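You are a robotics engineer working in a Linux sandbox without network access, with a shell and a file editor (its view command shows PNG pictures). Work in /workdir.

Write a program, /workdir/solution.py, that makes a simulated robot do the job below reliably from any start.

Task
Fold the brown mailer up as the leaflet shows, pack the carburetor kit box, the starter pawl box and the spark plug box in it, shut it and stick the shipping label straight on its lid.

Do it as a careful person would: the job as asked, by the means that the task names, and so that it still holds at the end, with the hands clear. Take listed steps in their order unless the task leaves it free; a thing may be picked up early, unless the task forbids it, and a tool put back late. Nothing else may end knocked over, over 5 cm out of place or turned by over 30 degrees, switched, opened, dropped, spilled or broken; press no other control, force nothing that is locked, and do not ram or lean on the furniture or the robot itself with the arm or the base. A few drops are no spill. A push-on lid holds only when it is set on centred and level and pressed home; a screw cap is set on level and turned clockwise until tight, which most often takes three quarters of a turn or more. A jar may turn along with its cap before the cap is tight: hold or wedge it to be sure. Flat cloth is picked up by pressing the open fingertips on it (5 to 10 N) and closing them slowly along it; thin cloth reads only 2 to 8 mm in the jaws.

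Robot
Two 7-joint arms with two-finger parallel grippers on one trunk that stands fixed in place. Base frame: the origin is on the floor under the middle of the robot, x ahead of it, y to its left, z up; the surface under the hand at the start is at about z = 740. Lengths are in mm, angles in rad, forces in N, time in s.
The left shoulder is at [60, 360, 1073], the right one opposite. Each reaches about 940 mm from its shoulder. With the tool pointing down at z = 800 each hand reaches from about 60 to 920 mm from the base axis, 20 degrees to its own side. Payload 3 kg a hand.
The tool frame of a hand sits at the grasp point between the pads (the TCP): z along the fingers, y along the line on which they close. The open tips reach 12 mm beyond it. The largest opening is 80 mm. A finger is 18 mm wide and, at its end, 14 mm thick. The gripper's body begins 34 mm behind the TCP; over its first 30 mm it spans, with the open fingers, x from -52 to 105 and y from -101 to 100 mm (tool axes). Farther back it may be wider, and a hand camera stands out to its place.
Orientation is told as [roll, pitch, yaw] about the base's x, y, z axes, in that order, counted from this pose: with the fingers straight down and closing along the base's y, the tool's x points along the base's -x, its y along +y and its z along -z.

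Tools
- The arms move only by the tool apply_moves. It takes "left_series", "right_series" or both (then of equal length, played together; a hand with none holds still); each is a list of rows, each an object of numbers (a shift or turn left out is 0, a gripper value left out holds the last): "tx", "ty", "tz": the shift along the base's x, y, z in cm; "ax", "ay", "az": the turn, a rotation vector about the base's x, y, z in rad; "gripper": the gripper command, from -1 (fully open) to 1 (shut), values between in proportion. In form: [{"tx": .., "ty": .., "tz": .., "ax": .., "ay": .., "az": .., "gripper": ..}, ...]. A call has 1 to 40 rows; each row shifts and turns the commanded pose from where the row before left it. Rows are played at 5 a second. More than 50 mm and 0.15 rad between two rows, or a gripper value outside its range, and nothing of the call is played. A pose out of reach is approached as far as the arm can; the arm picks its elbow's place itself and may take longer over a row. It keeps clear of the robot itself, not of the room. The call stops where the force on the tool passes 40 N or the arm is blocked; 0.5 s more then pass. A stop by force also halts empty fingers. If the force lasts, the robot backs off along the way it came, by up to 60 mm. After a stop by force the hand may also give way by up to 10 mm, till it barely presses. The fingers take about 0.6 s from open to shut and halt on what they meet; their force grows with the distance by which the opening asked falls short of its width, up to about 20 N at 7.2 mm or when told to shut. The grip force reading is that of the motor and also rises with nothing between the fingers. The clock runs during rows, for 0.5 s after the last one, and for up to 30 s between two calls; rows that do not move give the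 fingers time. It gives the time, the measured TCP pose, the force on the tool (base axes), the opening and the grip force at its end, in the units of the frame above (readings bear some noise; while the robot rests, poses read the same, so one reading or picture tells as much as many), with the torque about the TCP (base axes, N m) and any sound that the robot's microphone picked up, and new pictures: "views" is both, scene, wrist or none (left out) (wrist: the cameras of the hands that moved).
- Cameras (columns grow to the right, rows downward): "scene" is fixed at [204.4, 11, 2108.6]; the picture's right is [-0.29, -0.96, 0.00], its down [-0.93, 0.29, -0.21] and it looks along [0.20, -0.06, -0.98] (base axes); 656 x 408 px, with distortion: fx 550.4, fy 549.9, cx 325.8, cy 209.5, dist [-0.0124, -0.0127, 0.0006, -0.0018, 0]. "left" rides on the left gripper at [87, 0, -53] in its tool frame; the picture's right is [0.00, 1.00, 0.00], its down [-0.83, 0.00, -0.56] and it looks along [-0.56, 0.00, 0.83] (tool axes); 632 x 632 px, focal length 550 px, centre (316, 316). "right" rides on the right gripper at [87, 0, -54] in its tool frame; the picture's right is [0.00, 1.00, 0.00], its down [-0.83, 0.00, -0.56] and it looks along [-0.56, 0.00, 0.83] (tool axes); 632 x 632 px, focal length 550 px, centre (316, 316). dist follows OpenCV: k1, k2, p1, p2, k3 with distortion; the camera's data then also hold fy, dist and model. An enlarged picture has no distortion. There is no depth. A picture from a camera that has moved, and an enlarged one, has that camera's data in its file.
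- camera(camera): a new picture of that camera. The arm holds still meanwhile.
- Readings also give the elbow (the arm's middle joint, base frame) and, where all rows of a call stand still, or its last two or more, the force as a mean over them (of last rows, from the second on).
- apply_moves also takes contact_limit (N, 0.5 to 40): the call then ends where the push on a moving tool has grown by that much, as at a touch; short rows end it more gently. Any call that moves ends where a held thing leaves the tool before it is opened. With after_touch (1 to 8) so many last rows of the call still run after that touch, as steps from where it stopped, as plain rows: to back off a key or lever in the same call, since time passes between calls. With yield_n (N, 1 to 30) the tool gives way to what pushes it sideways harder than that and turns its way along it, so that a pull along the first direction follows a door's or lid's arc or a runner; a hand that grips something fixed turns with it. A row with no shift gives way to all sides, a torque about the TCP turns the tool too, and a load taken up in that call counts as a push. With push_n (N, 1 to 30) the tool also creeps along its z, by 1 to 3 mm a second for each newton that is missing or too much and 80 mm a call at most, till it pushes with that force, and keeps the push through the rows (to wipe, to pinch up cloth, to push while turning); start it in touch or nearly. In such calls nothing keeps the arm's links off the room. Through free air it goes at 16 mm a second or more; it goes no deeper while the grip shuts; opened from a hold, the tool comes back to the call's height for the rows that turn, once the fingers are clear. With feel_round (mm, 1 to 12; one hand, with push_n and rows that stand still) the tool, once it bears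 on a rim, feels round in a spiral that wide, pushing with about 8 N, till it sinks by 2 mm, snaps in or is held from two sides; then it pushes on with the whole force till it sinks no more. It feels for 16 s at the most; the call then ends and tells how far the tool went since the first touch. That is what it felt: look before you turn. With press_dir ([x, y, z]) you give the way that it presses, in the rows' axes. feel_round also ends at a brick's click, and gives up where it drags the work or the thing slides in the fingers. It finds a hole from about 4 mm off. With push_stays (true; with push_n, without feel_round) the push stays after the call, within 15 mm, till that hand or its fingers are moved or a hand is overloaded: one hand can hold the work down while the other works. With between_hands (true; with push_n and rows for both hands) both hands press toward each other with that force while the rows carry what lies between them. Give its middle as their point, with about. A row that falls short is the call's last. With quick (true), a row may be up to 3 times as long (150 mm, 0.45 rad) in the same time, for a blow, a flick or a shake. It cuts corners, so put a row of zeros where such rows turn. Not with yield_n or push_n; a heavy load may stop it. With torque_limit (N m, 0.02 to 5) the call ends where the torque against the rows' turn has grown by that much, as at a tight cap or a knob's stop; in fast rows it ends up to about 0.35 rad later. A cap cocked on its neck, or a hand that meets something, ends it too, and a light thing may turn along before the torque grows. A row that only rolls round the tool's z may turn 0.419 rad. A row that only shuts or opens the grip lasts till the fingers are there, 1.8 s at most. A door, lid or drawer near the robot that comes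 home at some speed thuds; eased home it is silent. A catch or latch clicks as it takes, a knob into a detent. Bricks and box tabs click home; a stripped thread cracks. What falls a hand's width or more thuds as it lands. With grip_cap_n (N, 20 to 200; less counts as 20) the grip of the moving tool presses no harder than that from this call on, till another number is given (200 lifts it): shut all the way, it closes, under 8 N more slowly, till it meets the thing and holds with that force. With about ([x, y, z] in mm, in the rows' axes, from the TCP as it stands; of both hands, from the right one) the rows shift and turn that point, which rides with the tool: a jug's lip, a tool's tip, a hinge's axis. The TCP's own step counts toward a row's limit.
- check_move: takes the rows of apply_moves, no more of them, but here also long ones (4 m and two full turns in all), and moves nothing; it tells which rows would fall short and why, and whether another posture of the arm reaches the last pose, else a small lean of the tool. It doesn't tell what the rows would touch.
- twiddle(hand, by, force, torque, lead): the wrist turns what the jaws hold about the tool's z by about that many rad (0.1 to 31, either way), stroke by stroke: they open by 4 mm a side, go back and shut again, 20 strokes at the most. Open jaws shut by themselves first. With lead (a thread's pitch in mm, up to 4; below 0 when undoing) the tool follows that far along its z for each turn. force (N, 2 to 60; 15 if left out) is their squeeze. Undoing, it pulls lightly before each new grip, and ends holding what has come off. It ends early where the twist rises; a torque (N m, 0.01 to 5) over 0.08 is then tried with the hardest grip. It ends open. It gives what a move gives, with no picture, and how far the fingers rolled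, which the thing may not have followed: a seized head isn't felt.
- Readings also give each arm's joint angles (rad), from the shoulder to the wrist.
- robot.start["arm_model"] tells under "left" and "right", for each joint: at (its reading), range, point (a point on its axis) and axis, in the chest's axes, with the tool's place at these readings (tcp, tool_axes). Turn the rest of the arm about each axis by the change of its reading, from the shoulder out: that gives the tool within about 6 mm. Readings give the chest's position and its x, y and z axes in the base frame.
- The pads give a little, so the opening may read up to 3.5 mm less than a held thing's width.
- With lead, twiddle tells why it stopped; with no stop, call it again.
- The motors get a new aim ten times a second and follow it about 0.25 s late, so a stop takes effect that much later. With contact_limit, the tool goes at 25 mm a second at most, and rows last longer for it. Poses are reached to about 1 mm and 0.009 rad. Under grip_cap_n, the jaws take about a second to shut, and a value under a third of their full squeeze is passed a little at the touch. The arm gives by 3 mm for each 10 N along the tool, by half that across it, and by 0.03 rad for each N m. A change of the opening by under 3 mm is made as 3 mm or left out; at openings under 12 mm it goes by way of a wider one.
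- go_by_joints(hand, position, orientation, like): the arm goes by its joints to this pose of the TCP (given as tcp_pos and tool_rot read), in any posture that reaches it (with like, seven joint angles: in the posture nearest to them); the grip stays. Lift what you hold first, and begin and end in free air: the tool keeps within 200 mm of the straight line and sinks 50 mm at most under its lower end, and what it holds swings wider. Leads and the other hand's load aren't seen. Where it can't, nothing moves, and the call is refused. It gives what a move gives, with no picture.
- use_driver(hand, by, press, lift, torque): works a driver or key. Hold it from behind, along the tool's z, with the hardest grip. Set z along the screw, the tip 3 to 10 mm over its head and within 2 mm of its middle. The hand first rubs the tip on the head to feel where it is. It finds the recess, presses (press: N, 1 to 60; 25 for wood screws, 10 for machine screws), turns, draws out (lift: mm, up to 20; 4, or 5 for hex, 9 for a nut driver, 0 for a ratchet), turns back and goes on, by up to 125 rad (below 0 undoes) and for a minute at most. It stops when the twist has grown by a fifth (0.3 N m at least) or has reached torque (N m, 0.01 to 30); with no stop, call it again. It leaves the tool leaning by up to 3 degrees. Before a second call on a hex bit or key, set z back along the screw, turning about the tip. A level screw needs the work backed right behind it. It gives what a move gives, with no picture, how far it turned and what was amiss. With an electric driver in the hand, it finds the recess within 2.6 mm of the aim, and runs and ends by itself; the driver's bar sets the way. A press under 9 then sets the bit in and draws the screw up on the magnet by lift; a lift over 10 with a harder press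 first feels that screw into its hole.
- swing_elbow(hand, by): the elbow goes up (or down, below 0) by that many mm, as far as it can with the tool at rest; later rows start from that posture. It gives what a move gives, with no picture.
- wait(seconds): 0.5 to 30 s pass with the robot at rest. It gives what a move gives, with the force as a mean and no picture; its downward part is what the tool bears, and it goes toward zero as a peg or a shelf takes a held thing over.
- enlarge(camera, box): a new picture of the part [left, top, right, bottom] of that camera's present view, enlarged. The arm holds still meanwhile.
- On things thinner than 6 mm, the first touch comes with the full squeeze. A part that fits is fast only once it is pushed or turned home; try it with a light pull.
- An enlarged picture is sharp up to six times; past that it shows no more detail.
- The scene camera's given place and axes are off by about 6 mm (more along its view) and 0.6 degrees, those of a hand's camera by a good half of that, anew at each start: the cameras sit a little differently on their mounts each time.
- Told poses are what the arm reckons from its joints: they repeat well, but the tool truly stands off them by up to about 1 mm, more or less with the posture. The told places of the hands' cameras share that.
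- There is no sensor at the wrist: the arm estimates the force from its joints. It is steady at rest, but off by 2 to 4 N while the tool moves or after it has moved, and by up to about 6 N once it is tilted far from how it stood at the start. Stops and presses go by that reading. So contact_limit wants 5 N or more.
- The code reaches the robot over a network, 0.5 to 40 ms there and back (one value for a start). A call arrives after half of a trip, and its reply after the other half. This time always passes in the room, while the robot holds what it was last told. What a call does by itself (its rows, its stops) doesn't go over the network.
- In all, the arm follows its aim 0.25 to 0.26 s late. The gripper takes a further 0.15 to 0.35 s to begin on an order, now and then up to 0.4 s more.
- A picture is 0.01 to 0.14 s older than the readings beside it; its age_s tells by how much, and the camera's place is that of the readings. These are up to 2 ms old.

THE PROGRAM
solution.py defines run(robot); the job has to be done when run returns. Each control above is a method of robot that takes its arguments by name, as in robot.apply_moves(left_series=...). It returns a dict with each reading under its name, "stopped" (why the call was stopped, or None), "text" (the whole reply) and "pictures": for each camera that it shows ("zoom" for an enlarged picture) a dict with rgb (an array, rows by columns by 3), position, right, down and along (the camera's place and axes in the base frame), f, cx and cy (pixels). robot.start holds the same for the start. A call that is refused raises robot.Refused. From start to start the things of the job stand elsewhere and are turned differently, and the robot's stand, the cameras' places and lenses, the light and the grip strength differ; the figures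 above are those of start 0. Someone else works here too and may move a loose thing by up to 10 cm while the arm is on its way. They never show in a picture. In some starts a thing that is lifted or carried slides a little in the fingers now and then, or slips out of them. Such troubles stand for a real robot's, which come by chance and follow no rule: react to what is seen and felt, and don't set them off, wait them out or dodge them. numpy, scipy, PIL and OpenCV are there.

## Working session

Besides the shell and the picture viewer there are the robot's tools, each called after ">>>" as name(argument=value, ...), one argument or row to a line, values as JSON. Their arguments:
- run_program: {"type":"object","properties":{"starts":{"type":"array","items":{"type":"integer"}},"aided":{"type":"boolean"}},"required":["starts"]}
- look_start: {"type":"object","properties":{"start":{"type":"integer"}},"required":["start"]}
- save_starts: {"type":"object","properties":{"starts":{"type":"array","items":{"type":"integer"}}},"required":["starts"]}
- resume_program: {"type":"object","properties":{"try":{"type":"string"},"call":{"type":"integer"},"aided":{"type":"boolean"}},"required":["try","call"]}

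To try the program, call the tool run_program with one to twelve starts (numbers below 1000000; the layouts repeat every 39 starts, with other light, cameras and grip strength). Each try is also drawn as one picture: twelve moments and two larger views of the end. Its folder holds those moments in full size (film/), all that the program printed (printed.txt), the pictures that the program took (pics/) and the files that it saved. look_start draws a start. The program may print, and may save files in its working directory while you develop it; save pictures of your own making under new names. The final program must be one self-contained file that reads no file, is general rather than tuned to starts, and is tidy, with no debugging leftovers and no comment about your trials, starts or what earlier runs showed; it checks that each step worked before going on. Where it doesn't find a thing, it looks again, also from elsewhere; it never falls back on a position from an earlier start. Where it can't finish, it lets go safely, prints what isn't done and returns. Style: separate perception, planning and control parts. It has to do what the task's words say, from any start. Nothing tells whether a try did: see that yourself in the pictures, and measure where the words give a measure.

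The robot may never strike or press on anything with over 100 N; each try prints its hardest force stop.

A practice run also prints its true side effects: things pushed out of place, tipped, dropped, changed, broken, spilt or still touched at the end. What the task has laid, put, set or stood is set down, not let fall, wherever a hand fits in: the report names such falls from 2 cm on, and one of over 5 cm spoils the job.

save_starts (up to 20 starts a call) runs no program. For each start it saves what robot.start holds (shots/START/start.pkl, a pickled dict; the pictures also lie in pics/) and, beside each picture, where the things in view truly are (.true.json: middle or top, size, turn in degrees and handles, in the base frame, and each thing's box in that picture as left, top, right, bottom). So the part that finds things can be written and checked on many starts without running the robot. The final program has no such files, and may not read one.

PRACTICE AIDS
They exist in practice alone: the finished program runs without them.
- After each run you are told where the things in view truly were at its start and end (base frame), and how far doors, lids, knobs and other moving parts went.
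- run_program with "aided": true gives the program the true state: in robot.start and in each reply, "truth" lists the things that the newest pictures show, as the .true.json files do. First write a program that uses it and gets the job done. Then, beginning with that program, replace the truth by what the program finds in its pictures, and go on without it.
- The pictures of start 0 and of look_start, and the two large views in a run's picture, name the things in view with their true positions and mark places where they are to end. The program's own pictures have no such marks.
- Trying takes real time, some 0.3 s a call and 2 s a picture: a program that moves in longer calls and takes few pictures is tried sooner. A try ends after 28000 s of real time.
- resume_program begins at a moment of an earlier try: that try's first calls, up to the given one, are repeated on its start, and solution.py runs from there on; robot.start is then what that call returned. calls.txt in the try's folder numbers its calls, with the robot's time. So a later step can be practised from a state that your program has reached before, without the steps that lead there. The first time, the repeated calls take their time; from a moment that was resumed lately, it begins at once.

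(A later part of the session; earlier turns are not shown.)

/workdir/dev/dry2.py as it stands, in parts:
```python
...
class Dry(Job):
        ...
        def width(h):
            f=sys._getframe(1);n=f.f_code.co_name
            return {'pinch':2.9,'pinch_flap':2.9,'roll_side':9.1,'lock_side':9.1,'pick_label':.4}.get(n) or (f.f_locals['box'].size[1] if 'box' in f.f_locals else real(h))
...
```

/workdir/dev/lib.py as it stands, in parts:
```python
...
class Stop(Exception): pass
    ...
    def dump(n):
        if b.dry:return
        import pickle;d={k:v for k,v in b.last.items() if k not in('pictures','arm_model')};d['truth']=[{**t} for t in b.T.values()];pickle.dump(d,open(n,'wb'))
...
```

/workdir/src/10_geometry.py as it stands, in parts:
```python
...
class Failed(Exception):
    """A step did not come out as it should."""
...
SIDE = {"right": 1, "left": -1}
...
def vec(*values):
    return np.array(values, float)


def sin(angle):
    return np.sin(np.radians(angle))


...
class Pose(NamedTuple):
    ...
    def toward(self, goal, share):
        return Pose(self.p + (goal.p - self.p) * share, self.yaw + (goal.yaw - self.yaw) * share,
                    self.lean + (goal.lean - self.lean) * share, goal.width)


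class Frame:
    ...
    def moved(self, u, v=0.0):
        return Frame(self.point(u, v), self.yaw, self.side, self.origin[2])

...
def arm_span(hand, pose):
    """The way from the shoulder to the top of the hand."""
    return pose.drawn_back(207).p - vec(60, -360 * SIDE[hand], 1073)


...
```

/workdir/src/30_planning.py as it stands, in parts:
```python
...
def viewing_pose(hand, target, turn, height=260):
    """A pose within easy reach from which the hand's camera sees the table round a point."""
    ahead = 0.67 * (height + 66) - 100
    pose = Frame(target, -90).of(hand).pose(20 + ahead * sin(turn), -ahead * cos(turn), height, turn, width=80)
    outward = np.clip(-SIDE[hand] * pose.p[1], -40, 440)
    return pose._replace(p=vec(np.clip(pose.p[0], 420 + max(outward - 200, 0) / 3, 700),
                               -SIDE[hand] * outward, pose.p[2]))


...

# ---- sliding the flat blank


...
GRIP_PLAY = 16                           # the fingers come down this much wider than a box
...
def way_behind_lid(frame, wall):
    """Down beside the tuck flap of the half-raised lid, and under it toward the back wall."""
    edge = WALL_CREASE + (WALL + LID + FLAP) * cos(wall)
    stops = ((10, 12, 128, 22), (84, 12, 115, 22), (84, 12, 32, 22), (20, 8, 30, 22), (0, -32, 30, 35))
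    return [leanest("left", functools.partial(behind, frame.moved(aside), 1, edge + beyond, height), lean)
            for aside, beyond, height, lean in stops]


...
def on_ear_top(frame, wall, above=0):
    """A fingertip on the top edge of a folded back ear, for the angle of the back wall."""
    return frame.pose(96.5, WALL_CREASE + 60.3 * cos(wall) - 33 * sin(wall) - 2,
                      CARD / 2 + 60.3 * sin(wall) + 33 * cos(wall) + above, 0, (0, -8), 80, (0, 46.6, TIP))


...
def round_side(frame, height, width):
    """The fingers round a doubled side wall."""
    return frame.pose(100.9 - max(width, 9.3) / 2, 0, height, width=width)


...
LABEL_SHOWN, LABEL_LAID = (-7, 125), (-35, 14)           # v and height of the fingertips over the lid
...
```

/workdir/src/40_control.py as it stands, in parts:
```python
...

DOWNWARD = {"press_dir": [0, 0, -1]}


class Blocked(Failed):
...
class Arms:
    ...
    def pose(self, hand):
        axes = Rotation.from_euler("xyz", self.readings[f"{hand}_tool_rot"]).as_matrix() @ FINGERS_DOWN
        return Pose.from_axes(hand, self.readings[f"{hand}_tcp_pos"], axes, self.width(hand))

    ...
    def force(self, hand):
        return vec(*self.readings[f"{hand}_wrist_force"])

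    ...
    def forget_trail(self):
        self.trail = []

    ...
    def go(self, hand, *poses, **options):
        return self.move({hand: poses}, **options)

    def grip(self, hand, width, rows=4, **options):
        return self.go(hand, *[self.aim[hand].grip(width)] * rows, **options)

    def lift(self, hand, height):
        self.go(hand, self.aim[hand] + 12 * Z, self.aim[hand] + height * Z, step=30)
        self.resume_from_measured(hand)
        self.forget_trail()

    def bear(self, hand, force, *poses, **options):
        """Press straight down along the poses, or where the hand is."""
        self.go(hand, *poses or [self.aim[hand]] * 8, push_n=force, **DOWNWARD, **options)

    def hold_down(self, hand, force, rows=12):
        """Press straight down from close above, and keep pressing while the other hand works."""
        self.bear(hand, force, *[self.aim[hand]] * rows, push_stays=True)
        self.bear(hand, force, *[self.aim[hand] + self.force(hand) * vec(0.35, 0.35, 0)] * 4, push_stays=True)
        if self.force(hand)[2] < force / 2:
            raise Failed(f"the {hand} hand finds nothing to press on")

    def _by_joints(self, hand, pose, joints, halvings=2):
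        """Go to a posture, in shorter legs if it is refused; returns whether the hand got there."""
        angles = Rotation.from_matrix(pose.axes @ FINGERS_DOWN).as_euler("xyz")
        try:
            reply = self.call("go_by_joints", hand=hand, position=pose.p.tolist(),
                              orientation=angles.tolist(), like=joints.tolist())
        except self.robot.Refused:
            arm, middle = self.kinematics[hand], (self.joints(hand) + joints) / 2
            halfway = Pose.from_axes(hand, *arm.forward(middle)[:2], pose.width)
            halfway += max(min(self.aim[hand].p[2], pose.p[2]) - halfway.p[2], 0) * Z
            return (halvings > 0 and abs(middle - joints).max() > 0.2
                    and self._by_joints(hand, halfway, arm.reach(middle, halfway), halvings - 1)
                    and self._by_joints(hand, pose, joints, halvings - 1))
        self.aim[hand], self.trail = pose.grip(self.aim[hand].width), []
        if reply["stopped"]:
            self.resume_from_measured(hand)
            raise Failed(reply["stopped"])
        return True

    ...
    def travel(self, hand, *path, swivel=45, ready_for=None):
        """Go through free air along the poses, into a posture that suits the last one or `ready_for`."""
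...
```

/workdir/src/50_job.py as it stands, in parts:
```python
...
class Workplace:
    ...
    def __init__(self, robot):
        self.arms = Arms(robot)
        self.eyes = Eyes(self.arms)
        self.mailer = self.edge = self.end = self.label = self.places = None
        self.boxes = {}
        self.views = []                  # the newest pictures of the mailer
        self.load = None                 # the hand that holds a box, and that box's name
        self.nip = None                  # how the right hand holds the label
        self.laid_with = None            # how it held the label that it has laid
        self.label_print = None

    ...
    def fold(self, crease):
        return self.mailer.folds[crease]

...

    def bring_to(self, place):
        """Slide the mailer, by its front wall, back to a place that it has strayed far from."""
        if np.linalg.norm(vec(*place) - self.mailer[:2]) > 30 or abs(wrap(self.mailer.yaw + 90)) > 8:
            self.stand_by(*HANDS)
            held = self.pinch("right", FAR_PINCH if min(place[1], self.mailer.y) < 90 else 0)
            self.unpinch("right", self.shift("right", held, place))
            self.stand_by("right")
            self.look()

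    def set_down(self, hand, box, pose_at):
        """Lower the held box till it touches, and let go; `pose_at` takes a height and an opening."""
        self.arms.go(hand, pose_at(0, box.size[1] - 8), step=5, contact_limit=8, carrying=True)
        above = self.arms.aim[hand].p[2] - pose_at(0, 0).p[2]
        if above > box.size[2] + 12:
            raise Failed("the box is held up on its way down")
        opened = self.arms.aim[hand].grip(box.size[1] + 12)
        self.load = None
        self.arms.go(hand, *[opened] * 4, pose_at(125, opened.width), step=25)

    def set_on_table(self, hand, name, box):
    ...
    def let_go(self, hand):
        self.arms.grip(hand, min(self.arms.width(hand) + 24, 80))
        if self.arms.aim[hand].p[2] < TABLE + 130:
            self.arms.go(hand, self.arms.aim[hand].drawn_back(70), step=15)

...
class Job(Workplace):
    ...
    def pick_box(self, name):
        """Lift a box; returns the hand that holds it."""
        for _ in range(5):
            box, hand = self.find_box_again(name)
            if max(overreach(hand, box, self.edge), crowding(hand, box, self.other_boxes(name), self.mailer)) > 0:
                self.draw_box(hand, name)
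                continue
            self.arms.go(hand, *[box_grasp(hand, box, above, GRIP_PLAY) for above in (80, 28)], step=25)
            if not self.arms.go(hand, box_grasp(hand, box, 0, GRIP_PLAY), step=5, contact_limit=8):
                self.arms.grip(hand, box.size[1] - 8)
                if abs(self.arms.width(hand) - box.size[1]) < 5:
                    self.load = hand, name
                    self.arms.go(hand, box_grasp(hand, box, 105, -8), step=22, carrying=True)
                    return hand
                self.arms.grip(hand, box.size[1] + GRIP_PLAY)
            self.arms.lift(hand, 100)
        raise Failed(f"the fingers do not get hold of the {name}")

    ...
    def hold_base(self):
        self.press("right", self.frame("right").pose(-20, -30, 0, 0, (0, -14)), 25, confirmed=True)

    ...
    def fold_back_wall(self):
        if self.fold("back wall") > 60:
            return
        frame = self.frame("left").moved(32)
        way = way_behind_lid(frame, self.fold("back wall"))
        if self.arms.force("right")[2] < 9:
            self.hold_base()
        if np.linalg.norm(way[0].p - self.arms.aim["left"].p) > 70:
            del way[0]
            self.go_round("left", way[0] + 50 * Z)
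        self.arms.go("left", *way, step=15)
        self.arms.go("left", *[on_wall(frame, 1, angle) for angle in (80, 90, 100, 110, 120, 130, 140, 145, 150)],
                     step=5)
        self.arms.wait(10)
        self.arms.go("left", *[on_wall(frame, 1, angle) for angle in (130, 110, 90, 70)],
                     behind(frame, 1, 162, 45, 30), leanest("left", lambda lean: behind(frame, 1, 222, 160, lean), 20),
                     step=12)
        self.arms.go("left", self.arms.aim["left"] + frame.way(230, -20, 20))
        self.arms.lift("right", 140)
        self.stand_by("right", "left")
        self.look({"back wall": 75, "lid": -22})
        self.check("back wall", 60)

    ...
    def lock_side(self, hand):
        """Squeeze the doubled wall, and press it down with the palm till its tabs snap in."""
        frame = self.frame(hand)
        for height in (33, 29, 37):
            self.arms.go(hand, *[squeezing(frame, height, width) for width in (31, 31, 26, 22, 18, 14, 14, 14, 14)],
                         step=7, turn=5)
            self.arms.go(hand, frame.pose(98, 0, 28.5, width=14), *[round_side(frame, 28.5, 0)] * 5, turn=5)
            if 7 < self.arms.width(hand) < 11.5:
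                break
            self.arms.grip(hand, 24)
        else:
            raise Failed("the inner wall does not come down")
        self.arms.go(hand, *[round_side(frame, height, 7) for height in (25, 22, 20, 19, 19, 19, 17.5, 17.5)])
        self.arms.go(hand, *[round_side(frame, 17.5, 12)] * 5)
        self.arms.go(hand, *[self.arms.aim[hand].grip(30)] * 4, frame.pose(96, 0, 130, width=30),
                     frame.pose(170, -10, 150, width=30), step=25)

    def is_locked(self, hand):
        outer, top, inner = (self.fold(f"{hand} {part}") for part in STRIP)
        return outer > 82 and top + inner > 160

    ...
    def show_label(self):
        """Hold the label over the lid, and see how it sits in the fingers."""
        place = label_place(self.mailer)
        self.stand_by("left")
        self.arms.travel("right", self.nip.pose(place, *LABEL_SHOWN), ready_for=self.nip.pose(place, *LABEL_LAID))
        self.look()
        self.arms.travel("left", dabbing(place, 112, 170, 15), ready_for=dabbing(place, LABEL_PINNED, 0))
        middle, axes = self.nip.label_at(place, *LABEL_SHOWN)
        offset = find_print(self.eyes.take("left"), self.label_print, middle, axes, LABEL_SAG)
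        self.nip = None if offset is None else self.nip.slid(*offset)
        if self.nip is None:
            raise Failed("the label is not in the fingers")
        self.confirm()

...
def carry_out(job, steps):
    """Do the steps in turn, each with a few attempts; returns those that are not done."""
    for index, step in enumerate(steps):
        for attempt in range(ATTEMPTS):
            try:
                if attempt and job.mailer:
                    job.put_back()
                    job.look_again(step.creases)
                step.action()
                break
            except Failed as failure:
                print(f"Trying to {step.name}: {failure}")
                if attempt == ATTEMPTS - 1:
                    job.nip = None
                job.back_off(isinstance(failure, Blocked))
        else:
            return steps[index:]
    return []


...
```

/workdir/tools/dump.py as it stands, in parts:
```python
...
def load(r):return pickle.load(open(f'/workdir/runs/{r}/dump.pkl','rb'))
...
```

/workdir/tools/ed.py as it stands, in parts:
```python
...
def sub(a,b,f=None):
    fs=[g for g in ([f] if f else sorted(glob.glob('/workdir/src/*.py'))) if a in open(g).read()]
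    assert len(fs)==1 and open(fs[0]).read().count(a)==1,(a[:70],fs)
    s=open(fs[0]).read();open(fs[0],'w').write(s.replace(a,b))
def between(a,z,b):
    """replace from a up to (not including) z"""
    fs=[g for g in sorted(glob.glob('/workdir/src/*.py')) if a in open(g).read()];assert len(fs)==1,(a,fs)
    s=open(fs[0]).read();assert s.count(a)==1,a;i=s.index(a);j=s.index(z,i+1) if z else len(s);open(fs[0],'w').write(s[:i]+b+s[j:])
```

```bash
cd /workdir; sed -n '/--- 18/,$p' runs/078_start99/log.txt | cut -c1-260; cat tools/tr.py; cat tools/ed.py; cat dev/dry2.py
```

```text
#493 765s --- 18 stick the label on the lid
#509 777s print take_label [1.15, -1.5, 0.03, -1.0] true [ 0.7 -2.   0. ] 0.5
#514 786s print take_label [0.29, -25.36, 20.56, 1.0] true [  0.6  16.  101. ] 0.5
#516 789s REFUSED go_by_joints right [ 471.8 -417.6  950.7] it found no way there; nothing moved
#518 790s REFUSED go_by_joints right [ 470.  -402.7  950.4] it found no way there; nothing moved
#519 790s REFUSED go_by_joints right [ 473.  -411.5  951.2] it found no way there; nothing moved
#521 791s REFUSED go_by_joints right [ 468.2 -387.8  950. ] it found no way there; nothing moved
#522 791s REFUSED go_by_joints right [ 475.2 -400.1  951.5] it found no way there; nothing moved
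#524 792s REFUSED go_by_joints right [ 466.4 -372.9  949.6] it found no way there; nothing moved
#525 792s REFUSED go_by_joints right [ 459.9 -348.3  964.7] it found no way there; nothing moved
#526 792s REFUSED go_by_joints right [ 465.7 -359.1  961.5] it found no way there; nothing moved
#528 792s REFUSED go_by_joints right [ 464.7 -358.   949.3] it found no way there; nothing moved
#529 792s REFUSED go_by_joints right [ 455.3 -326.6  965.6] it found no way there; nothing moved
#530 792s REFUSED go_by_joints right [ 462.7 -338.9  962.3] it found no way there; nothing moved
#532 793s REFUSED go_by_joints right [ 462.9 -343.1  948.9] it found no way there; nothing moved
#533 793s REFUSED go_by_joints right [ 450.3 -304.4  966.8] it found no way there; nothing moved
#534 793s REFUSED go_by_joints right [ 460.1 -318.   963.5] it found no way there; nothing moved
#536 794s REFUSED go_by_joints right [ 455.8 -283.5  947.4] it found no way there; nothing moved
#537 794s REFUSED go_by_joints right [ 427.3 -255.7  955. ] it found no way there; nothing moved
#538 794s REFUSED go_by_joints right [ 446.6 -280.3  956.7] it found no way there; nothing moved
#539 795s ['show_label:2343'] right hand out of reach, approached as far as the arm can: row 2 (row 2: joint 1, 4, 6 at its end (1 is at the shoulder)
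#539 795s FAILED a pose is out of reach
#540 796s ['back_off:1890'] right hand out of reach, approached as far as the arm can: row 1 (row 1: joint 1, 4, 6 at its end (1 is at the shoulder)
#548 800s true 439.7 -25.7 -89.4 front=91 back=91 lid=91 tuck=89 Rfe=90 Rbe=90 Router=90 Rtop=86 Rinner=93 Rwg=89 Lfe=90 Lbe=87 Louter=90 Ltop=82 Linner=97 Lwg=89 | miss [0.7 0.8 0.3] {'lid': -3, 'Rwg': -3, 'Ltop': 4, 'Linner': -6}
#548 800s --- 18 stick the label on the lid
#550 802s REFUSED go_by_joints right [ 427.1  -45.1 1031.6] it found no way there; nothing moved
#556 808s true 439.7 -25.7 -89.4 front=89 back=91 lid=91 tuck=89 Rfe=89 Rbe=90 Router=90 Rtop=86 Rinner=93 Rwg=89 Lfe=90 Lbe=87 Louter=90 Ltop=82 Linner=97 Lwg=89 | miss [ 1.6 -0.4  0. ] {'lid': -4, 'Rwg': -3, 'Ltop': 4, 'Linner': -6}
#561 814s print show_label [1.66, 0.5, 0.5, 0.0] true [ 1.4 -0.7 -4.7] 0.1
#564 814s true 439.7 -25.7 -89.4 front=89 back=91 lid=91 tuck=89 Rfe=89 Rbe=90 Router=90 Rtop=86 Rinner=93 Rwg=89 Lfe=90 Lbe=87 Louter=90 Ltop=82 Linner=97 Lwg=89 | miss [ 0.2 -0.5  0.5] {'Rwg': -3, 'Ltop': 4, 'Linner': -6}
#592 859s true 435.2 -26.3 -89.5 front=91 back=91 lid=92 tuck=88 Rfe=90 Rbe=90 Router=90 Rtop=86 Rinner=93 Rwg=89 Lfe=90 Lbe=87 Louter=90 Ltop=82 Linner=97 Lwg=89 | miss [0.8 0.7 0. ] {'lid': -3, 'Rwg': -3, 'Ltop': 4, 'Linner': -6}
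#592 859s print <genexpr> [1.51, -0.5, 0.01, -1.0] true [ 0.3 -0.1 -2. ] -0.5
import sys,pickle,numpy as np
np.set_printoptions(precision=1,suppress=True,linewidth=250)
r,a,b=sys.argv[1],int(sys.argv[2]),int(sys.argv[3]);D=pickle.load(open(f'/workdir/runs/{r}/dump.pkl','rb'))
def short(n): return n.replace('left ','L').replace('right ','R').replace(' wall','').replace('wall ','').replace('front ear','fe').replace('back ear','be').replace('lid wing','wg').replace(' flap','')
for t in D['trace']:
    if a<=t['n']<=b:
        s=f"#{t['n']} {t.get('clock',0):.0f} {t['call'][:8]} {(t['at'] or [''])[0]}"
        for h in (t['hands'] if len(sys.argv)<5 else ('left','right')):
            if h+'_tcp_pos' in t:s+=f" |{h[0]} {np.array(t[h+'_tcp_pos'])} F{np.array(t[h+'_wrist_force']).round(0)} w{t[h+'_grip_width']}"
        T=t['truth']
        if T:s+=' '+' '.join(f"{short(k)}={v['now']:.0f}" for k,v in T.items() if abs(v.get('now',0))>2)
        print(s,*t['notes'])
import glob
def sub(a,b,f=None):
    fs=[g for g in ([f] if f else sorted(glob.glob('/workdir/src/*.py'))) if a in open(g).read()]
    assert len(fs)==1 and open(fs[0]).read().count(a)==1,(a[:70],fs)
    s=open(fs[0]).read();open(fs[0],'w').write(s.replace(a,b))
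def between(a,z,b):
    """replace from a up to (not including) z"""
    fs=[g for g in sorted(glob.glob('/workdir/src/*.py')) if a in open(g).read()];assert len(fs)==1,(a,fs)
    s=open(fs[0]).read();assert s.count(a)==1,a;i=s.index(a);j=s.index(z,i+1) if z else len(s);open(fs[0],'w').write(s[:i]+b+s[j:])
"""kinematic dry run: python3 dev/dry2.py layouts [from to]"""
import sys,pickle,json,types,collections,numpy as np
sys.path.insert(0,'/workdir')
src=''.join(open(f).read() for f in sorted(__import__('glob').glob('/workdir/src/[1-5]*.py')))
S=types.ModuleType('sol');exec(compile(src,'sol','exec'),S.__dict__);globals().update({k:v for k,v in S.__dict__.items() if k[0]!='_'})
np.set_printoptions(precision=1,suppress=True,linewidth=200)
EDGE={k:round(v/50)*50+3 for k,v in json.load(open('/workdir/tools/edges.json')).items()};END=json.load(open('/workdir/tools/ends.json'))
def parts(w):
    P={'body':((-20,-102,-108),(20,102,-34)),'cam':((72,-20,-83),(108,20,-50)),'stalk':((20,-10,-95),(72,10,-70)),'blk':((-52,-17,-84),(-20,17,-46)),'l7':((-42,-42,-260),(42,42,-108)),
       'f+':((-9,w/2,-8),(9,w/2+13.3,12.2)),'f-':((-9,-w/2-13.3,-8),(9,-w/2,12.2)),'u+':((-10,w/2+2,-34),(10,w/2+23,-14)),'u-':((-10,-w/2-23,-34),(10,-w/2-2,-14))}
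    return list(P),np.array([v[0] for v in P.values()],float),np.array([v[1] for v in P.values()],float)
def cloud(lo,hi,d=14): return np.stack(np.meshgrid(*[np.linspace(a,b,int((b-a)/d)+2) for a,b in zip(lo,hi)]),-1).reshape(-1,3)
def boxd(pts,lo,hi):
    q=np.maximum(lo[:,None]-pts,pts-hi[:,None]);return np.linalg.norm(np.maximum(q,0),axis=2)+np.minimum(q.max(2),0)
PC={k:(lambda g,p:g[polygon_distance(*g.T,p.outline)<1])(cloud(p.outline.min(0).tolist()+[0],p.outline.max(0).tolist()+[0],12)[::2,:2],p) for k,p in PANELS.items()}
def links(K,q):
    c,C,P,Ax=K.forward(q);a=Ax[5]*K.side
    L=[(P[3],P[3]*.45+P[4]*.55,62),(P[3]*.45+P[4]*.55+a*45,P[4]+a*70,45),(P[4],P[4]+a*60,52),(P[4],c-C[:,2]*215,50),(c-C[:,2]*155,c-C[:,2]*245,48)]
    return np.concatenate([np.c_[np.linspace(a,b,6),[r]*6] for a,b,r in L])
class Fake:
    class Refused(Exception):pass
    def __init__(s,n):
        st=pickle.load(open(f'/workdir/shots/{n}/start.pkl','rb'));st.update(text='',stopped=None);s.lay=n;s.start=st;s.s=dict(st);s.t=0;s.n=0;s.last={}
        s.K={h:Kinematics(st['arm_model'][h],h,vec(*st['chest position'])) for h in HANDS};s.q={h:vec(*st[h+'_joint angles']) for h in HANDS}
        s.K['left'].low[1]=s.K['right'].low[1]=-1.73
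        s.P={h:(vec(*st[h+'_tcp_pos']),Rotation.from_euler('xyz',st[h+'_tool_rot']).as_matrix()@FINGERS_DOWN) for h in HANDS}
        s.T={}
        for c in('scene','left','right'):s.T.update({t['name']:t for t in json.load(open(f'/workdir/shots/{n}/pics/000_{c}.true.json'))['things']})
        s.edge=EDGE[str(n)];s.end=END[str(n)];t=s.T['shipping label'];s.label=Frame(t['centre'],t['yaw'],height=815)
        s.feeder=cloud((-60,-28,-75),(60,92,0),15)@s.label.axes.T+s.label.origin;s.worst={};s.card=None
        s.leaf=np.array([(s.edge+490+z*.3,y,740+z) for y in range(-250,251,25) for z in range(0,266,22)])
    def where(s):
        f=sys._getframe(2);L=[]
        while f:
            if f.f_code.co_filename=='sol' and isinstance(f.f_locals.get('self'),Workplace):L.append(f'{f.f_code.co_name}:{f.f_lineno-L0}')
            f=f.f_back
        return f'{s.step}.'+'<'.join(L[:2])
    def note(s,k,v,lim):
        if v<lim:k=(s.at,k);s.worst[k]=min(s.worst.get(k,1e9),v)
    def check(s,P,q,moving,free):
        J=s.job
        if J.mailer and s.card is not J.mailer:
            s.card=J.mailer;pl=J.mailer.placements();s.pts=np.concatenate([PC[k]@R[:,:2].T+t for k,(R,t) in pl.items()]);s.names=[k for k in pl for _ in PC[k]]
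        Kk={h:links(s.K[h],q[h]) for h in HANDS};H={h:parts(s.s[h+'_grip_width']) for h in HANDS}
        a,b=Kk.values();s.note('arms',(np.linalg.norm(a[:,None,:3]-b[:,:3],axis=2)-a[:,3:]-b[:,3]).min(),20)
        for h in HANDS:
            o=OTHER[h];N,lo,hi=H[h];loc=lambda X_:(X_-P[h][0])@P[h][1]
            d=boxd(loc(Kk[o][:,:3]),lo[:4],hi[:4])-Kk[o][:,3];s.note(h[0]+' hand/arm',d.min(),25)
            if h not in moving:continue
            m=np.minimum(q[h]-s.K[h].low,s.K[h].high-q[h]);s.note(f'{h[0]} j{m.argmin()+1}',m.min()*100,10);s.note(h[0]+' j2neg',q[h][1]*100,0)
            if np.linalg.norm(P[h][0]-P[o][0])<330:
                pts=np.concatenate([cloud(l,u,22) for l,u in zip(*H[o][1:])])@P[o][1].T+P[o][0];d=boxd(loc(pts),lo,hi).min(1);s.note(f'{h[0]} {N[d.argmin()]}/hand',d.min(),15)
            V=np.array([list(itertools.product(*zip(l,u))) for l,u in zip(lo,hi)])@P[h][1].T+P[h][0];z=np.where(V[...,0]>s.edge,V[...,2],999).min(1)[:9 if free else 5];s.note(f'{h[0]} {N[z.argmin()]}/table',z.min()-740,6)
            if h=='left':s.note('ELBOW/wall',s.end-25-Kk[h][0,1],10);s.note('HAND/wall',s.end+45-max(V[...,1].max(),(Kk[h][12:,1]+Kk[h][12:,3]+20).max()),20)
            s.note(h[0]+' cramp',np.linalg.norm(P[h][0]-207*P[h][1][:,2]-(60,-360*SIDE[h],1073))-300,15)
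            s.note(h[0]+' arm/table',(Kk[h][:,2]-Kk[h][:,3]).min()-740,20)
            for name,pts,k,lim in(('feeder',s.feeder,9 if 'label' not in s.at else 5,10),('leaflet',s.leaf,9,10)):
                d=boxd(loc(pts),lo[:k],hi[:k]).min(1);s.note(f'{h[0]} {N[d.argmin()]}/{name}',d.min(),lim)
            if s.card and (free or '-c' in sys.argv):
                k=9 if free else 5;d=boxd(loc(s.pts),lo[:k],hi[:k]);i,j=np.unravel_index(d.argmin(),d.shape);s.note(f'{h[0]} {N[i]}/{s.names[j]}',d.min(),10 if free else 3)
                d=np.linalg.norm(Kk[h][:,None,:3]-s.pts[::3],axis=2)-Kk[h][:,3:];s.note(f'{h[0]} arm/card',d.min(),5)
            for n,B in J.boxes.items():
                if np.linalg.norm(P[h][0][:2]-B[:2])<200 and not('pick_box' in s.at or 'pack' in s.at or 'park' in s.at):
                    d=boxd(loc(B.corners),lo,hi).min(1);s.note(f'{h[0]} {N[d.argmin()]}/box',d.min(),10)
    def reply(s):
        for h in HANDS:s.s.update({h+'_tcp_pos':s.P[h][0].tolist(),h+'_tool_rot':Rotation.from_matrix(s.P[h][1]@FINGERS_DOWN).as_euler('xyz').tolist(),h+'_joint angles':s.q[h].tolist()})
        if '-v' in sys.argv and FROM<=s.step:print(s.at,*[f"{h[0]} {s.P[h][0].round()} q{np.array2string(s.q[h],precision=2)} e{s.K[h].forward(s.q[h])[2][3,1]:.0f} sw{s.K[h].swivel(s.q[h]):.0f}" for h in HANDS if s.last.get(h) is not s.q[h]]);s.last=dict(s.q)
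        s.last=dict(s.q);s.n+=1;return dict(s.s)
    def solve(s,h,q):
        p,R=s.P[h];pose=types.SimpleNamespace(p=p,axes=R);q=np.clip(s.K[h].reach(q,pose,3),s.K[h].low,s.K[h].high);e=np.linalg.norm(s.K[h].forward(q)[0]-p);s.note(h[0]+' reach',-e,-2.5);return q
    def apply_moves(s,left_series=None,right_series=None,**kw):
        R={h:r for h,r in(('left',left_series),('right',right_series)) if r};s.at=s.where();n=len(next(iter(R.values())));s.t+=n*.2+.5;assert n<=40
        for i in range(n):
            moved=False
            for h,rows in R.items():
                r=rows[i];d=vec(r['tx'],r['ty'],r['tz'])*10;a=vec(r['ax'],r['ay'],r['az']);assert np.linalg.norm(d)<=50 and np.linalg.norm(a)<=.15,(s.at,d,a)
                s.P[h]=(s.P[h][0]+d,Rotation.from_rotvec(a).as_matrix()@s.P[h][1]);s.s[h+'_grip_width']=round(40*(1-r['gripper']),1)
                if abs(np.r_[d,a]).max()>1e-6:s.q[h]=s.solve(h,s.q[h]);moved=True
                s.s[h+'_wrist_force']=[0,0,kw.get('push_n',0)]
            if moved and (i%2 or i==n-1):s.check(s.P,s.q,R,False)
        return s.reply()
    def go_by_joints(s,hand,position,orientation,like):
        h=hand;s.at=s.where()+'T';q0=s.q[h];s.P[h]=(vec(*position),Rotation.from_euler('xyz',orientation).as_matrix()@FINGERS_DOWN);s.q[h]=s.solve(h,vec(*like));D=abs(s.q[h]-q0).max();s.t+=.6+D*1.4;s.s[h+'_wrist_force']=[0,0,0]
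        for t in np.linspace(0,1,int(D/.12)+2)[1:]:
            q=q0+(s.q[h]-q0)*t;s.check({**s.P,h:s.K[h].forward(q)[:2]},{**s.q,h:q},[h],True)
        return s.reply()
    def wait(s,seconds):s.t+=seconds;return s.reply()
class Blind:
    def __getattr__(s,k):return lambda *a,**k:None
class Dry(Job):
    def __init__(s,r):
        super().__init__(r);s.r=r;r.job=s;s.eyes=Blind();real=s.arms.width
        def width(h):
            f=sys._getframe(1);n=f.f_code.co_name
            return {'pinch':2.9,'pinch_flap':2.9,'roll_side':9.1,'lock_side':9.1,'pick_label':.4}.get(n) or (f.f_locals['box'].size[1] if 'box' in f.f_locals else real(h))
        s.arms.width=width
    def survey(s):
        T=s.r.T;t=T['brown mailer'];s.mailer=Mailer.flat(*t['centre'][:2],t['yaw']);s.edge=s.r.edge;s.label=s.r.label
        s.boxes={k:Box(*T[k]['centre'][:2],T[k]['yaw'],BOX_SIZES[k]) if k in T else Box(s.edge+300,480,0,BOX_SIZES[k]) for k in BOX_SIZES}
        for h in HANDS:s.arms.unfold(h,rest_pose(h))
        b=s.mailer;s.mailer=None;s.view_from('left',(650,370),0,300)
        for h in HANDS:
            for t in(0,180):s.view_from(h,place_of(b)[:2],t)
            s.arms.travel(h,rest_pose(h))
        s.mailer=b;s.end=s.arms.kinematics['left'].wall=s.r.end+4
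    def look(s,worked=None,*a,**k):s.views=[None];s.mailer=s.mailer.folded(worked or {})
    def search(s,finder,views,hand):
        L=sys._getframe(1).f_locals;return s.boxes[L['name']] if 'name' in L else s.label
    def confirm(s):pass
    def draw_box(s,h,n):b=s.boxes[n];super().draw_box(h,n);print('draw',s.r.lay,s.r.step,n[:5],vec(*b[:3]),vec(*s.boxes[n][:2])-b[:2],round(overreach(h,b,s.edge)),round(crowding(h,b,s.other_boxes(n),s.mailer)))
    def set_down(s,*a):super().set_down(*a);s.done=True
S.find_box=lambda *a:None
S.print_map=lambda *a:None
S.find_print=lambda *a,**k:None if 'offset' in sys._getframe(1).f_locals else vec(0,0,0)
S.box_in_mailer=lambda *a:'box' in sys._getframe(1).f_locals
L0=src[:src.index('ENDS = {')].count('\n')-6
def one(n):
    r=Fake(n);j=Dry(r);err=''
    for i,(name,f,_) in enumerate(j.steps()[:TO]):
        r.step=i
        try:f()
        except Failed as e:err=f'{name}: {e}';break
        if i<FROM:r.worst={}
    return n,r.worst,err,r.t,r.n,tuple(j.places or ())
a=[x for x in sys.argv[1:] if x[0]!='-'];FROM,TO=(int(a[1]),int(a[2])) if len(a)>1 else (0,99)
if __name__=='__main__':
    import multiprocessing as mp
    A=collections.defaultdict(list)
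    for n,w,err,t,c,pl in mp.Pool(2).imap(one,range(39) if a[0]=='all' else map(int,a[0].split(','))):
        if err or a[0]!='all':print(n,f'{t:.0f}s {c} calls',np.array(pl).ravel(),err)
        for k,v in w.items():A[k].append((round(v),n))
    G=collections.defaultdict(list)
    for (at,k),v in A.items():v.sort();G[at].append(f'{k} '+','.join(f'{x}@{n}' for x,n in v[:2])+(f'(x{len(v)})' if len(v)>2 else ''))
    for at,v in sorted(G.items(),key=lambda a:int(a[0].split('.')[0])):print(at,'|',' ; '.join(v[:5]))
```

```bash
cd /workdir; python3 - <<'P'
import pickle,numpy as np
np.set_printoptions(precision=2,suppress=True,linewidth=250)
for r,a,b in (('078_start99',496,562),):
    D=pickle.load(open(f'runs/{r}/dump.pkl','rb'))
    for t in D['trace']:
        if a<=t['n']<=b and 'right' in t['hands']:
            print(t['n'],t['call'][:6],t['at'][:1],np.array(t['right_tcp_pos']),np.array(t['right_tool_rot']),np.array(t['right_joint angles']),np.array(t['right_elbow']))
st=pickle.load(open('shots/21/start.pkl','rb'));print(st['arm_model']['right']['range'])
P
OMP_NUM_THREADS=1 python3 dev/dry2.py 21 18 19 -v | cut -c1-200; grep -c REFUSED runs/07[78]*/log.txt
```

```text
498 go_by_ ['view_from:1763'] [ 500.  -440.6 1051.9] [0.   0.   1.57] [-2.    0.8   1.98  2.37 -0.76  1.26 -1.16] [  43.8 -576.1 1317.1]
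501 go_by_ ['view_from:1763'] [ 485.  -394.7 1052.7] [-0.    0.    1.57] [-1.98  0.82  2.05  2.43 -0.75  1.27 -1.06] [  46.1 -576.8 1316. ]
504 go_by_ ['view_from:1763'] [ 700.3 -439.9 1052.2] [0.   0.   1.57] [-1.12  0.73  1.29  1.66 -0.72  1.32 -1.27] [ 229.9 -528.9 1294. ]
507 apply_ ['take_label:2326'] [ 700.  -439.9 1052.6] [-0.    0.    1.57] [-1.12  0.72  1.29  1.66 -0.72  1.32 -1.27] [ 229.9 -529.1 1294.9]
508 go_by_ ['take_label:2326'] [ 459.3 -554.3  941.9] [-0.79 -0.01  2.16] [-2.39  0.71  1.67  2.75  0.2   0.28 -3.11] [ -31.1 -557.  1317.1]
510 apply_ ['take_label:2330'] [ 445.1 -563.5  818.5] [-0.79 -0.01  2.16] [-2.04  0.88  1.15  2.7   0.08  0.05 -3.29] [   9.2 -631.2 1247.9]
511 apply_ ['take_label:2331'] [ 463.6 -552.3  818.6] [-0.79 -0.01  2.16] [-1.96  0.89  1.14  2.68  0.09  0.01 -3.25] [  27.9 -635.  1246. ]
512 apply_ ['take_label:2332'] [ 461.2 -553.2  835.2] [-0.81  0.    2.16] [-2.03  0.88  1.2   2.7   0.08  0.04 -3.25] [  13.2 -630.  1250. ]
513 apply_ ['take_label:2334'] [ 485.5 -537.6  952.9] [-0.78 -0.01  2.16] [-2.3   0.72  1.66  2.72  0.14  0.24 -3.  ] [ -12.9 -565.1 1317.1]
515 go_by_ ['show_label:2343'] [ 473.8 -432.4  951.3] [-0.76  0.    2.04] [-2.22  0.62  1.6   2.91 -0.73 -0.11 -2.01] [  16. -555. 1331.]
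517 apply_ ['show_label:2343'] [ 471.8 -418.   950.3] [-0.76 -0.    2.02] [-2.2   0.56  1.63  2.94 -0.71 -0.18 -1.97] [  30.  -539.9 1344.2]
520 apply_ ['show_label:2343'] [ 469.5 -402.7  950.2] [-0.76 -0.    2.  ] [-2.2   0.49  1.67  2.96 -0.68 -0.24 -1.92] [  43.1 -523.8 1355. ]
523 apply_ ['show_label:2343'] [ 468.1 -387.6  949.9] [-0.76 -0.01  1.98] [-2.19  0.43  1.73  2.98 -0.65 -0.29 -1.86] [  56.  -505.2 1366. ]
527 apply_ ['show_label:2343'] [ 466.2 -372.9  949.5] [-0.76 -0.01  1.96] [-2.2   0.37  1.79  3.   -0.61 -0.35 -1.81] [  67.8 -486.  1373.9]
531 apply_ ['show_label:2343'] [ 464.5 -358.1  948.7] [-0.75  0.    1.95] [-2.22  0.3   1.89  3.02 -0.56 -0.41 -1.77] [  80.1 -464.1 1382. ]
535 apply_ ['show_label:2343'] [ 462.7 -343.7  948.5] [-0.75  0.    1.93] [-2.26  0.26  2.    3.04 -0.49 -0.45 -1.73] [  87.1 -445.1 1387.1]
539 apply_ ['show_label:2343'] [ 460.5 -313.8  948. ] [-0.75  0.    1.9 ] [-2.85  0.12  2.71  3.04 -0.55 -0.54 -1.47] [ 105.1 -383.1 1396.1]
540 apply_ ['back_off:1890'] [ 461.5 -310.2  948. ] [-0.75  0.    1.9 ] [-2.84  0.12  2.72  3.03 -0.53 -0.54 -1.48] [ 106.2 -381.2 1396.1]
549 apply_ ['show_label:2343'] [ 460.8 -310.4  987.6] [-0.75 -0.    1.89] [-2.81  0.34  2.66  3.04 -0.63 -0.32 -1.41] [  38. -408. 1395.]
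551 go_by_ ['show_label:2343'] [ 423.6 -150.3  993.9] [-0.5  -0.02  1.91] [-1.9   0.55  2.28  2.81 -1.18  0.43 -0.52] [  80.9 -493.9 1370.1]
552 go_by_ ['show_label:2343'] [ 426.9  -45.1 1031.7] [-0.79 -0.    1.59] [-1.11  0.7   2.02  2.59 -1.63  1.12  0.31] [ 206.  -484.9 1336.9]
553 go_by_ ['show_label:2343'] [427.4 -44.6 941.3] [-0.79  0.    1.59] [-0.86  0.64  1.68  2.61 -1.85  1.07  0.53] [ 240.8 -444.9 1331.3]
[[-2.86234, 2.86234], [-1.72788, 1.72788], [-2.86234, 2.86234], [0.10472, 3.03687], [-2.86234, 2.86234], [-0.57596, 3.12414], [-3.64774, 2.07694]]
21 720s 378 calls [403. -30. 403. -30. 443. -30. 440. -40.] 
18.show_label:661<lay_label:675T | r cramp -36@21
runs/077_start39/log.txt:3
runs/077_start40/log.txt:0
runs/077_start44/log.txt:0
runs/077_start48/log.txt:0
runs/077_start49/log.txt:0
runs/077_start50/log.txt:0
runs/077_start55/log.txt:3
runs/077_start60/log.txt:0
runs/077_start67/log.txt:12
runs/077_start70/log.txt:12
runs/077_start76/log.txt:0
runs/077_start77/log.txt:3
runs/078_start104/log.txt:0
runs/078_start106/log.txt:0
runs/078_start109/log.txt:0
runs/078_start114/log.txt:4
runs/078_start116/log.txt:3
runs/078_start83/log.txt:0
runs/078_start84/log.txt:0
runs/078_start87/log.txt:0
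runs/078_start90/log.txt:3
runs/078_start94/log.txt:0
runs/078_start96/log.txt:0
runs/078_start99/log.txt:18
```

```bash
cd /workdir; for r in 077_start67 077_start70 078_start114 078_start116 078_start90 077_start39 077_start55 077_start77; do echo == $r; grep -E "REFUSED|^#[0-9]+ [0-9]+s ---" runs/$r/log.txt | grep -B1 REFUSED | cut -c1-110 | head -8; done
```

```text
== 077_start67
#27 38s --- 1 slide the blank to the table's edge
#61 94s REFUSED go_by_joints left [315.8 251.9 889.7] it found no way there; nothing moved
#63 96s REFUSED go_by_joints left [315.8 251.9 889.7] it found no way there; nothing moved
#64 96s REFUSED go_by_joints left [343.  266.7 900.5] it found no way there; nothing moved
#80 108s --- 1 slide the blank to the table's edge
#87 118s REFUSED go_by_joints left [315.4 253.8 889.7] it found no way there; nothing moved
#89 120s REFUSED go_by_joints left [315.4 253.8 889.7] it found no way there; nothing moved
#90 120s REFUSED go_by_joints left [342.  268.4 900. ] it found no way there; nothing moved
== 077_start70
#24 36s --- 1 slide the blank to the table's edge
#59 99s REFUSED go_by_joints left [342.7 284.  889.7] it found no way there; nothing moved
#61 101s REFUSED go_by_joints left [342.7 284.  889.7] it found no way there; nothing moved
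#63 102s REFUSED go_by_joints left [342.7 284.  889.7] it found no way there; nothing moved
#80 118s --- 1 slide the blank to the table's edge
#85 126s REFUSED go_by_joints left [340.7 283.3 889.7] it found no way there; nothing moved
#87 127s REFUSED go_by_joints left [340.7 283.3 889.7] it found no way there; nothing moved
#89 128s REFUSED go_by_joints left [340.7 283.3 889.7] it found no way there; nothing moved
== 078_start114
#522 822s --- 18 stick the label on the lid
#529 828s REFUSED go_by_joints right [ 454.4 -391.7  950.1] it found no way there; nothing moved
#531 829s REFUSED go_by_joints right [ 454.4 -391.7  950.1] it found no way there; nothing moved
#533 830s REFUSED go_by_joints right [ 445.3 -382.   943.6] it found no way there; nothing moved
#534 830s REFUSED go_by_joints right [ 447.8 -385.6  949.7] it found no way there; nothing moved
== 078_start116
#96 135s --- 2 fold the front wall up
#99 138s REFUSED go_by_joints right [302.  -83.  856.5] it found no way there; nothing moved
#101 140s REFUSED go_by_joints right [302.  -83.  856.5] it found no way there; nothing moved
#103 141s REFUSED go_by_joints right [302.  -83.  856.5] it found no way there; nothing moved
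== 078_start90
#499 789s --- 18 stick the label on the lid
#517 809s REFUSED go_by_joints right [ 459.6 -383.1  950.7] it found no way there; nothing moved
#519 811s REFUSED go_by_joints right [ 450.4 -275.7  947.8] it found no way there; nothing moved
#520 811s REFUSED go_by_joints right [ 461.9 -330.5  954.3] it found no way there; nothing moved
== 077_start39
#516 825s --- 18 lay the label on the lid
#523 832s REFUSED go_by_joints right [ 440.3 -319.1  942.1] it found no way there; nothing moved
#525 834s REFUSED go_by_joints right [ 440.3 -319.1  942.1] it found no way there; nothing moved
#527 836s REFUSED go_by_joints right [ 440.3 -319.1  942.1] it found no way there; nothing moved
== 077_start55
#261 449s --- 10 roll the right side in
#263 451s REFUSED go_by_joints right [ 397.3 -282.7  860.7] it found no way there; nothing moved
#265 453s REFUSED go_by_joints right [ 397.3 -282.7  860.7] it found no way there; nothing moved
#267 454s REFUSED go_by_joints right [ 397.3 -282.7  860.7] it found no way there; nothing moved
== 077_start77
#100 143s --- 2 fold the front wall up
#103 147s REFUSED go_by_joints right [306.1 -82.8 856.5] it found no way there; nothing moved
#105 148s REFUSED go_by_joints right [306.1 -82.8 856.5] it found no way there; nothing moved
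#107 149s REFUSED go_by_joints right [306.1 -82.8 856.5] it found no way there; nothing moved
```

```bash
cd /workdir; cp -r src /tmp/src_078; python3 - <<'P'
import sys;sys.path.insert(0,'tools')
from ed import *
# label view
sub('''    outward = np.clip(-SIDE[hand] * pose.p[1], -40, 440)
    return pose._replace(p=vec(np.clip(pose.p[0], 420 + max(outward - 200, 0) / 3, 700),
                               -SIDE[hand] * outward, pose.p[2]))
''','''    wanted = -SIDE[hand] * pose.p[1]
    outward = np.clip(wanted, -40, 440)
    return pose._replace(p=vec(np.clip(pose.p[0], 420 + max(outward - 200, 0) / 3, 700),
                               -SIDE[hand] * outward, pose.p[2]),
                         lean=vec(0, SIDE[hand] * np.clip((wanted - 480) / 4.5, 0, 35)))
''')
sub('''# ---- sliding the flat blank
''','''def uncramped(hand, pose):
    """The pose moved away from the robot, till the arm need not fold up too tightly for it."""
    while np.linalg.norm(arm_span(hand, pose)) < 360:
        pose += 5 * X
    return pose


# ---- sliding the flat blank
''')
sub('''        self.arms.travel("right", self.nip.pose(place, *LABEL_SHOWN), ready_for=self.nip.pose(place, *LABEL_LAID))
''','''        shown = self.nip.pose(place, *LABEL_SHOWN)
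        self.arms.travel("right", uncramped("right", self.arms.aim["right"].toward(shown, 0.35)), shown,
                         ready_for=self.nip.pose(place, *LABEL_LAID))
''')
# grip cap
sub('''    def lift(self, hand, height):
''','''    def grip_gently(self, hand, width):
        """Close with no more force than a light carton bears, till the next `release`."""
        self.grip(hand, width, 7, grip_cap_n=22)

    def release(self, hand, width):
        self.grip(hand, width, 5)
        self.grip(hand, width, 1, grip_cap_n=200)

    def lift(self, hand, height):
''')
sub('''        opened = self.arms.aim[hand].grip(box.size[1] + 12)
        self.load = None
        self.arms.go(hand, *[opened] * 4, pose_at(125, opened.width), step=25)
''','''        self.load = None
        self.arms.release(hand, box.size[1] + 12)
        self.arms.go(hand, pose_at(125, box.size[1] + 12), step=25)
''')
sub("self.arms.grip(hand, min(self.arms.width(hand) + 24, 80))","self.arms.release(hand, min(self.arms.width(hand) + 24, 80))")
sub("self.arms.grip(hand, box.size[1] - 8)","self.arms.grip_gently(hand, box.size[1] - 8)")
sub("self.arms.grip(hand, box.size[1] + GRIP_PLAY)","self.arms.release(hand, box.size[1] + GRIP_PLAY)")
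# hold
between('    def hold_down(','    def _by_joints','''    def hold_down(self, hand, force, rows=12):
        """Press straight down from close above, and stay there while the other hand works."""
        self.bear(hand, 10, *[self.aim[hand]] * rows)
        for _ in range(3):
            self.go(hand, *[self.aim[hand] + (self.force(hand) - force * Z) * COMPLIANCE] * 3)
        if self.force(hand)[2] < force / 2:
            raise Failed(f"the {hand} hand finds nothing to press on")

''')
sub('''DOWNWARD = {"press_dir": [0, 0, -1]}
''','''DOWNWARD = {"press_dir": [0, 0, -1]}
COMPLIANCE = vec(0.17, 0.17, 0.27)       # mm by which the arm gives for each N
''')
# side lock
sub("33 * sin(wall) - 2,","33 * sin(wall) + 3,")
between('''        self.arms.go(hand, *[round_side(frame, height, 7) for''','''    def is_locked''','''        clicks = self.arms.clicks
        for play in (12, 13.5, 13.5):
            self.arms.go(hand, *[round_side(frame, height, 7) for height in (25, 22, 20, 19, 19, 19, 17.5, 17.5)])
            self.arms.go(hand, *[round_side(frame, 17.5, play)] * 5)
            if self.arms.clicks > clicks:
                break
            self.arms.go(hand, *[round_side(frame, 28.5, play)] * 2, *[round_side(frame, 28.5, 0)] * 5, step=6)
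        self.arms.go(hand, *[self.arms.aim[hand].grip(80)] * 4, frame.pose(110, 0, 40, width=80),
                     frame.pose(110, 0, 130, width=80), frame.pose(170, -10, 150, width=80), step=25)

''')
# back wall
sub('''    def bring_to(self, place):
        """Slide the mailer, by its front wall, back to a place that it has strayed far from."""
        if np.linalg.norm(vec(*place) - self.mailer[:2]) > 30 or''','''    def bring_to(self, place, tolerance=30):
        """Slide the mailer, by its front wall, back to a place that it has strayed far from."""
        if np.linalg.norm(vec(*place) - self.mailer[:2]) > tolerance or''')
sub('''        frame = self.frame("left").moved(32)
        way = way_behind_lid(frame, self.fold("back wall"))
        if self.arms.force("right")[2] < 9:
            self.hold_base()
''','''        if self.arms.force("right")[2] < 9:
            self.bring_to(self.places.back, 17)
            self.hold_base()
        frame = self.frame("left").moved(32)
        way = way_behind_lid(frame, self.fold("back wall"))
''')
sub('''                step.action()
''','''                job.arms.forget_trail()
                step.action()
''')
P
OMP_NUM_THREADS=1 python3 dev/dry2.py 21,9,12,14,0,36,32,38,5,26,35,7 9 19 -c| cut -c1-220 | grep -E "^(9|10|18|[0-9]+ )"
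```

```text
21 88s 52 calls [403. -30. 403. -30. 443. -30. 440. -40.] fold the front wall up: the left hand finds nothing to press on
9 119s 73 calls [453. -30. 430. -30. 450. -30. 440. -40.] fold the front wall up: the left hand finds nothing to press on
12 117s 66 calls [403. -23. 403. -23. 443. -23. 440. -40.] fold the front wall up: the left hand finds nothing to press on
14 109s 65 calls [353. -10. 353. -10. 453.  50. 440. -40.] fold the front wall up: the left hand finds nothing to press on
0 137s 81 calls [403. 120. 403. 120. 503. 150. 440.  40.] fold the front wall up: the left hand finds nothing to press on
36 139s 84 calls [453.  50. 430.  50. 490. 110. 440.   0.] fold the front wall up: the left hand finds nothing to press on
32 91s 51 calls [403.  10. 403.  10. 483.  70. 440. -40.] fold the front wall up: the left hand finds nothing to press on
38 134s 84 calls [453. -50. 430. -50. 470. -50. 440. -50.] fold the front wall up: the left hand finds nothing to press on
5 148s 88 calls [453. -30. 430. -30. 450. -30. 440. -40.] fold the front wall up: the left hand finds nothing to press on
26 127s 76 calls [503.   -9.7 463.   -9.7 463.   -9.7 463.   -9.7] fold the front wall up: the left hand finds nothing to press on
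35 115s 72 calls [553.   51.4 513.   51.4 513.   51.4 513.   40. ] fold the front wall up: the left hand finds nothing to press on
7 112s 69 calls [503.  20. 463.  20. 463.  20. 463.  -7.] fold the front wall up: the left hand finds nothing to press on
```

```bash
cd /workdir; python3 - <<'P'
s=open('dev/dry2.py').read()
s=s.replace("        s.arms.width=width\n","        s.arms.width=width\n        s.arms.hold_down=lambda h,f,rows=12:s.arms.bear(h,f)\n")
open('dev/dry2.py','w').write(s)
P
OMP_NUM_THREADS=1 python3 dev/dry2.py 21,9,12,14,0,36,32,38,5,26,35,7 9 19 -c| cut -c1-220 | grep -E "^(9|10|18|[0-9]+ )"
```

```text
21 752s 399 calls [403. -30. 403. -30. 443. -30. 440. -40.] 
9 775s 413 calls [453. -30. 430. -30. 450. -30. 440. -40.] 
12 773s 403 calls [403. -23. 403. -23. 443. -23. 440. -40.] 
14 769s 404 calls [353. -10. 353. -10. 453.  50. 440. -40.] 
0 785s 413 calls [403. 120. 403. 120. 503. 150. 440.  40.] 
36 802s 427 calls [453.  50. 430.  50. 490. 110. 440.   0.] 
32 755s 395 calls [403.  10. 403.  10. 483.  70. 440. -40.] 
38 768s 408 calls [453. -50. 430. -50. 470. -50. 440. -50.] 
5 782s 413 calls [453. -30. 430. -30. 450. -30. 440. -40.] 
26 767s 406 calls [503.   -9.7 463.   -9.7 463.   -9.7 463.   -9.7] 
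35 742s 396 calls [553.   51.4 513.   51.4 513.   51.4 513.   40. ] 
7 737s 390 calls [503.  20. 463.  20. 463.  20. 463.  -7.] 
9.roll_side:529 | l body/left inner wall -6@0,-6@5(x12)
9.roll_side:533 | l body/left inner wall -12@0,-12@5(x12)
9.lock_side:494<roll_side:534 | l body/left inner wall -5@0,-5@5(x12)
9.lock_side:502<roll_side:534 | l body/left inner wall -11@0,-11@5(x12)
9.lock_side:506<roll_side:534 | l body/left inner wall -5@0,-5@5(x12)
9.lock_side:507<roll_side:534 | l j2neg -12@5,-7@9(x6)
9.stand_by:101<roll_side:537T | l j2neg -22@9,-22@36(x6)
9.raise_side:469<roll_side:523 | l f+/box 9@38
9.raise_side:473<roll_side:523 | l f+/box 10@38
18.take_label:641<lay_label:682T | r j2neg -30@9,-30@21(x3)
18.take_label:650<lay_label:682 | r j2neg -22@12,-21@21(x3)
18.take_label:650<lay_label:682T | r j2neg -18@12,-17@21(x3) ; r body/feeder -15@9 ; r f-/table -7@9 ; r cramp -55@32,-40@12(x7) ; r reach -3@12
18.take_label:654<lay_label:682 | r cramp -67@32,-51@36(x7)
18.take_label:655<lay_label:682 | r cramp -47@32,-32@36(x7)
18.take_label:656<lay_label:682 | r cramp -46@32,-30@36(x7)
18.take_label:658<lay_label:682 | r cramp -48@32,-32@36(x7)
18.show_label:668<lay_label:683T | r cramp -11@32,0@12(x4)
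18.lay_label:688<stick_label:716 | l blk/hand 11@26,11@32(x3)
18.show_label:671<lay_label:683T | l blk/hand 13@26
```

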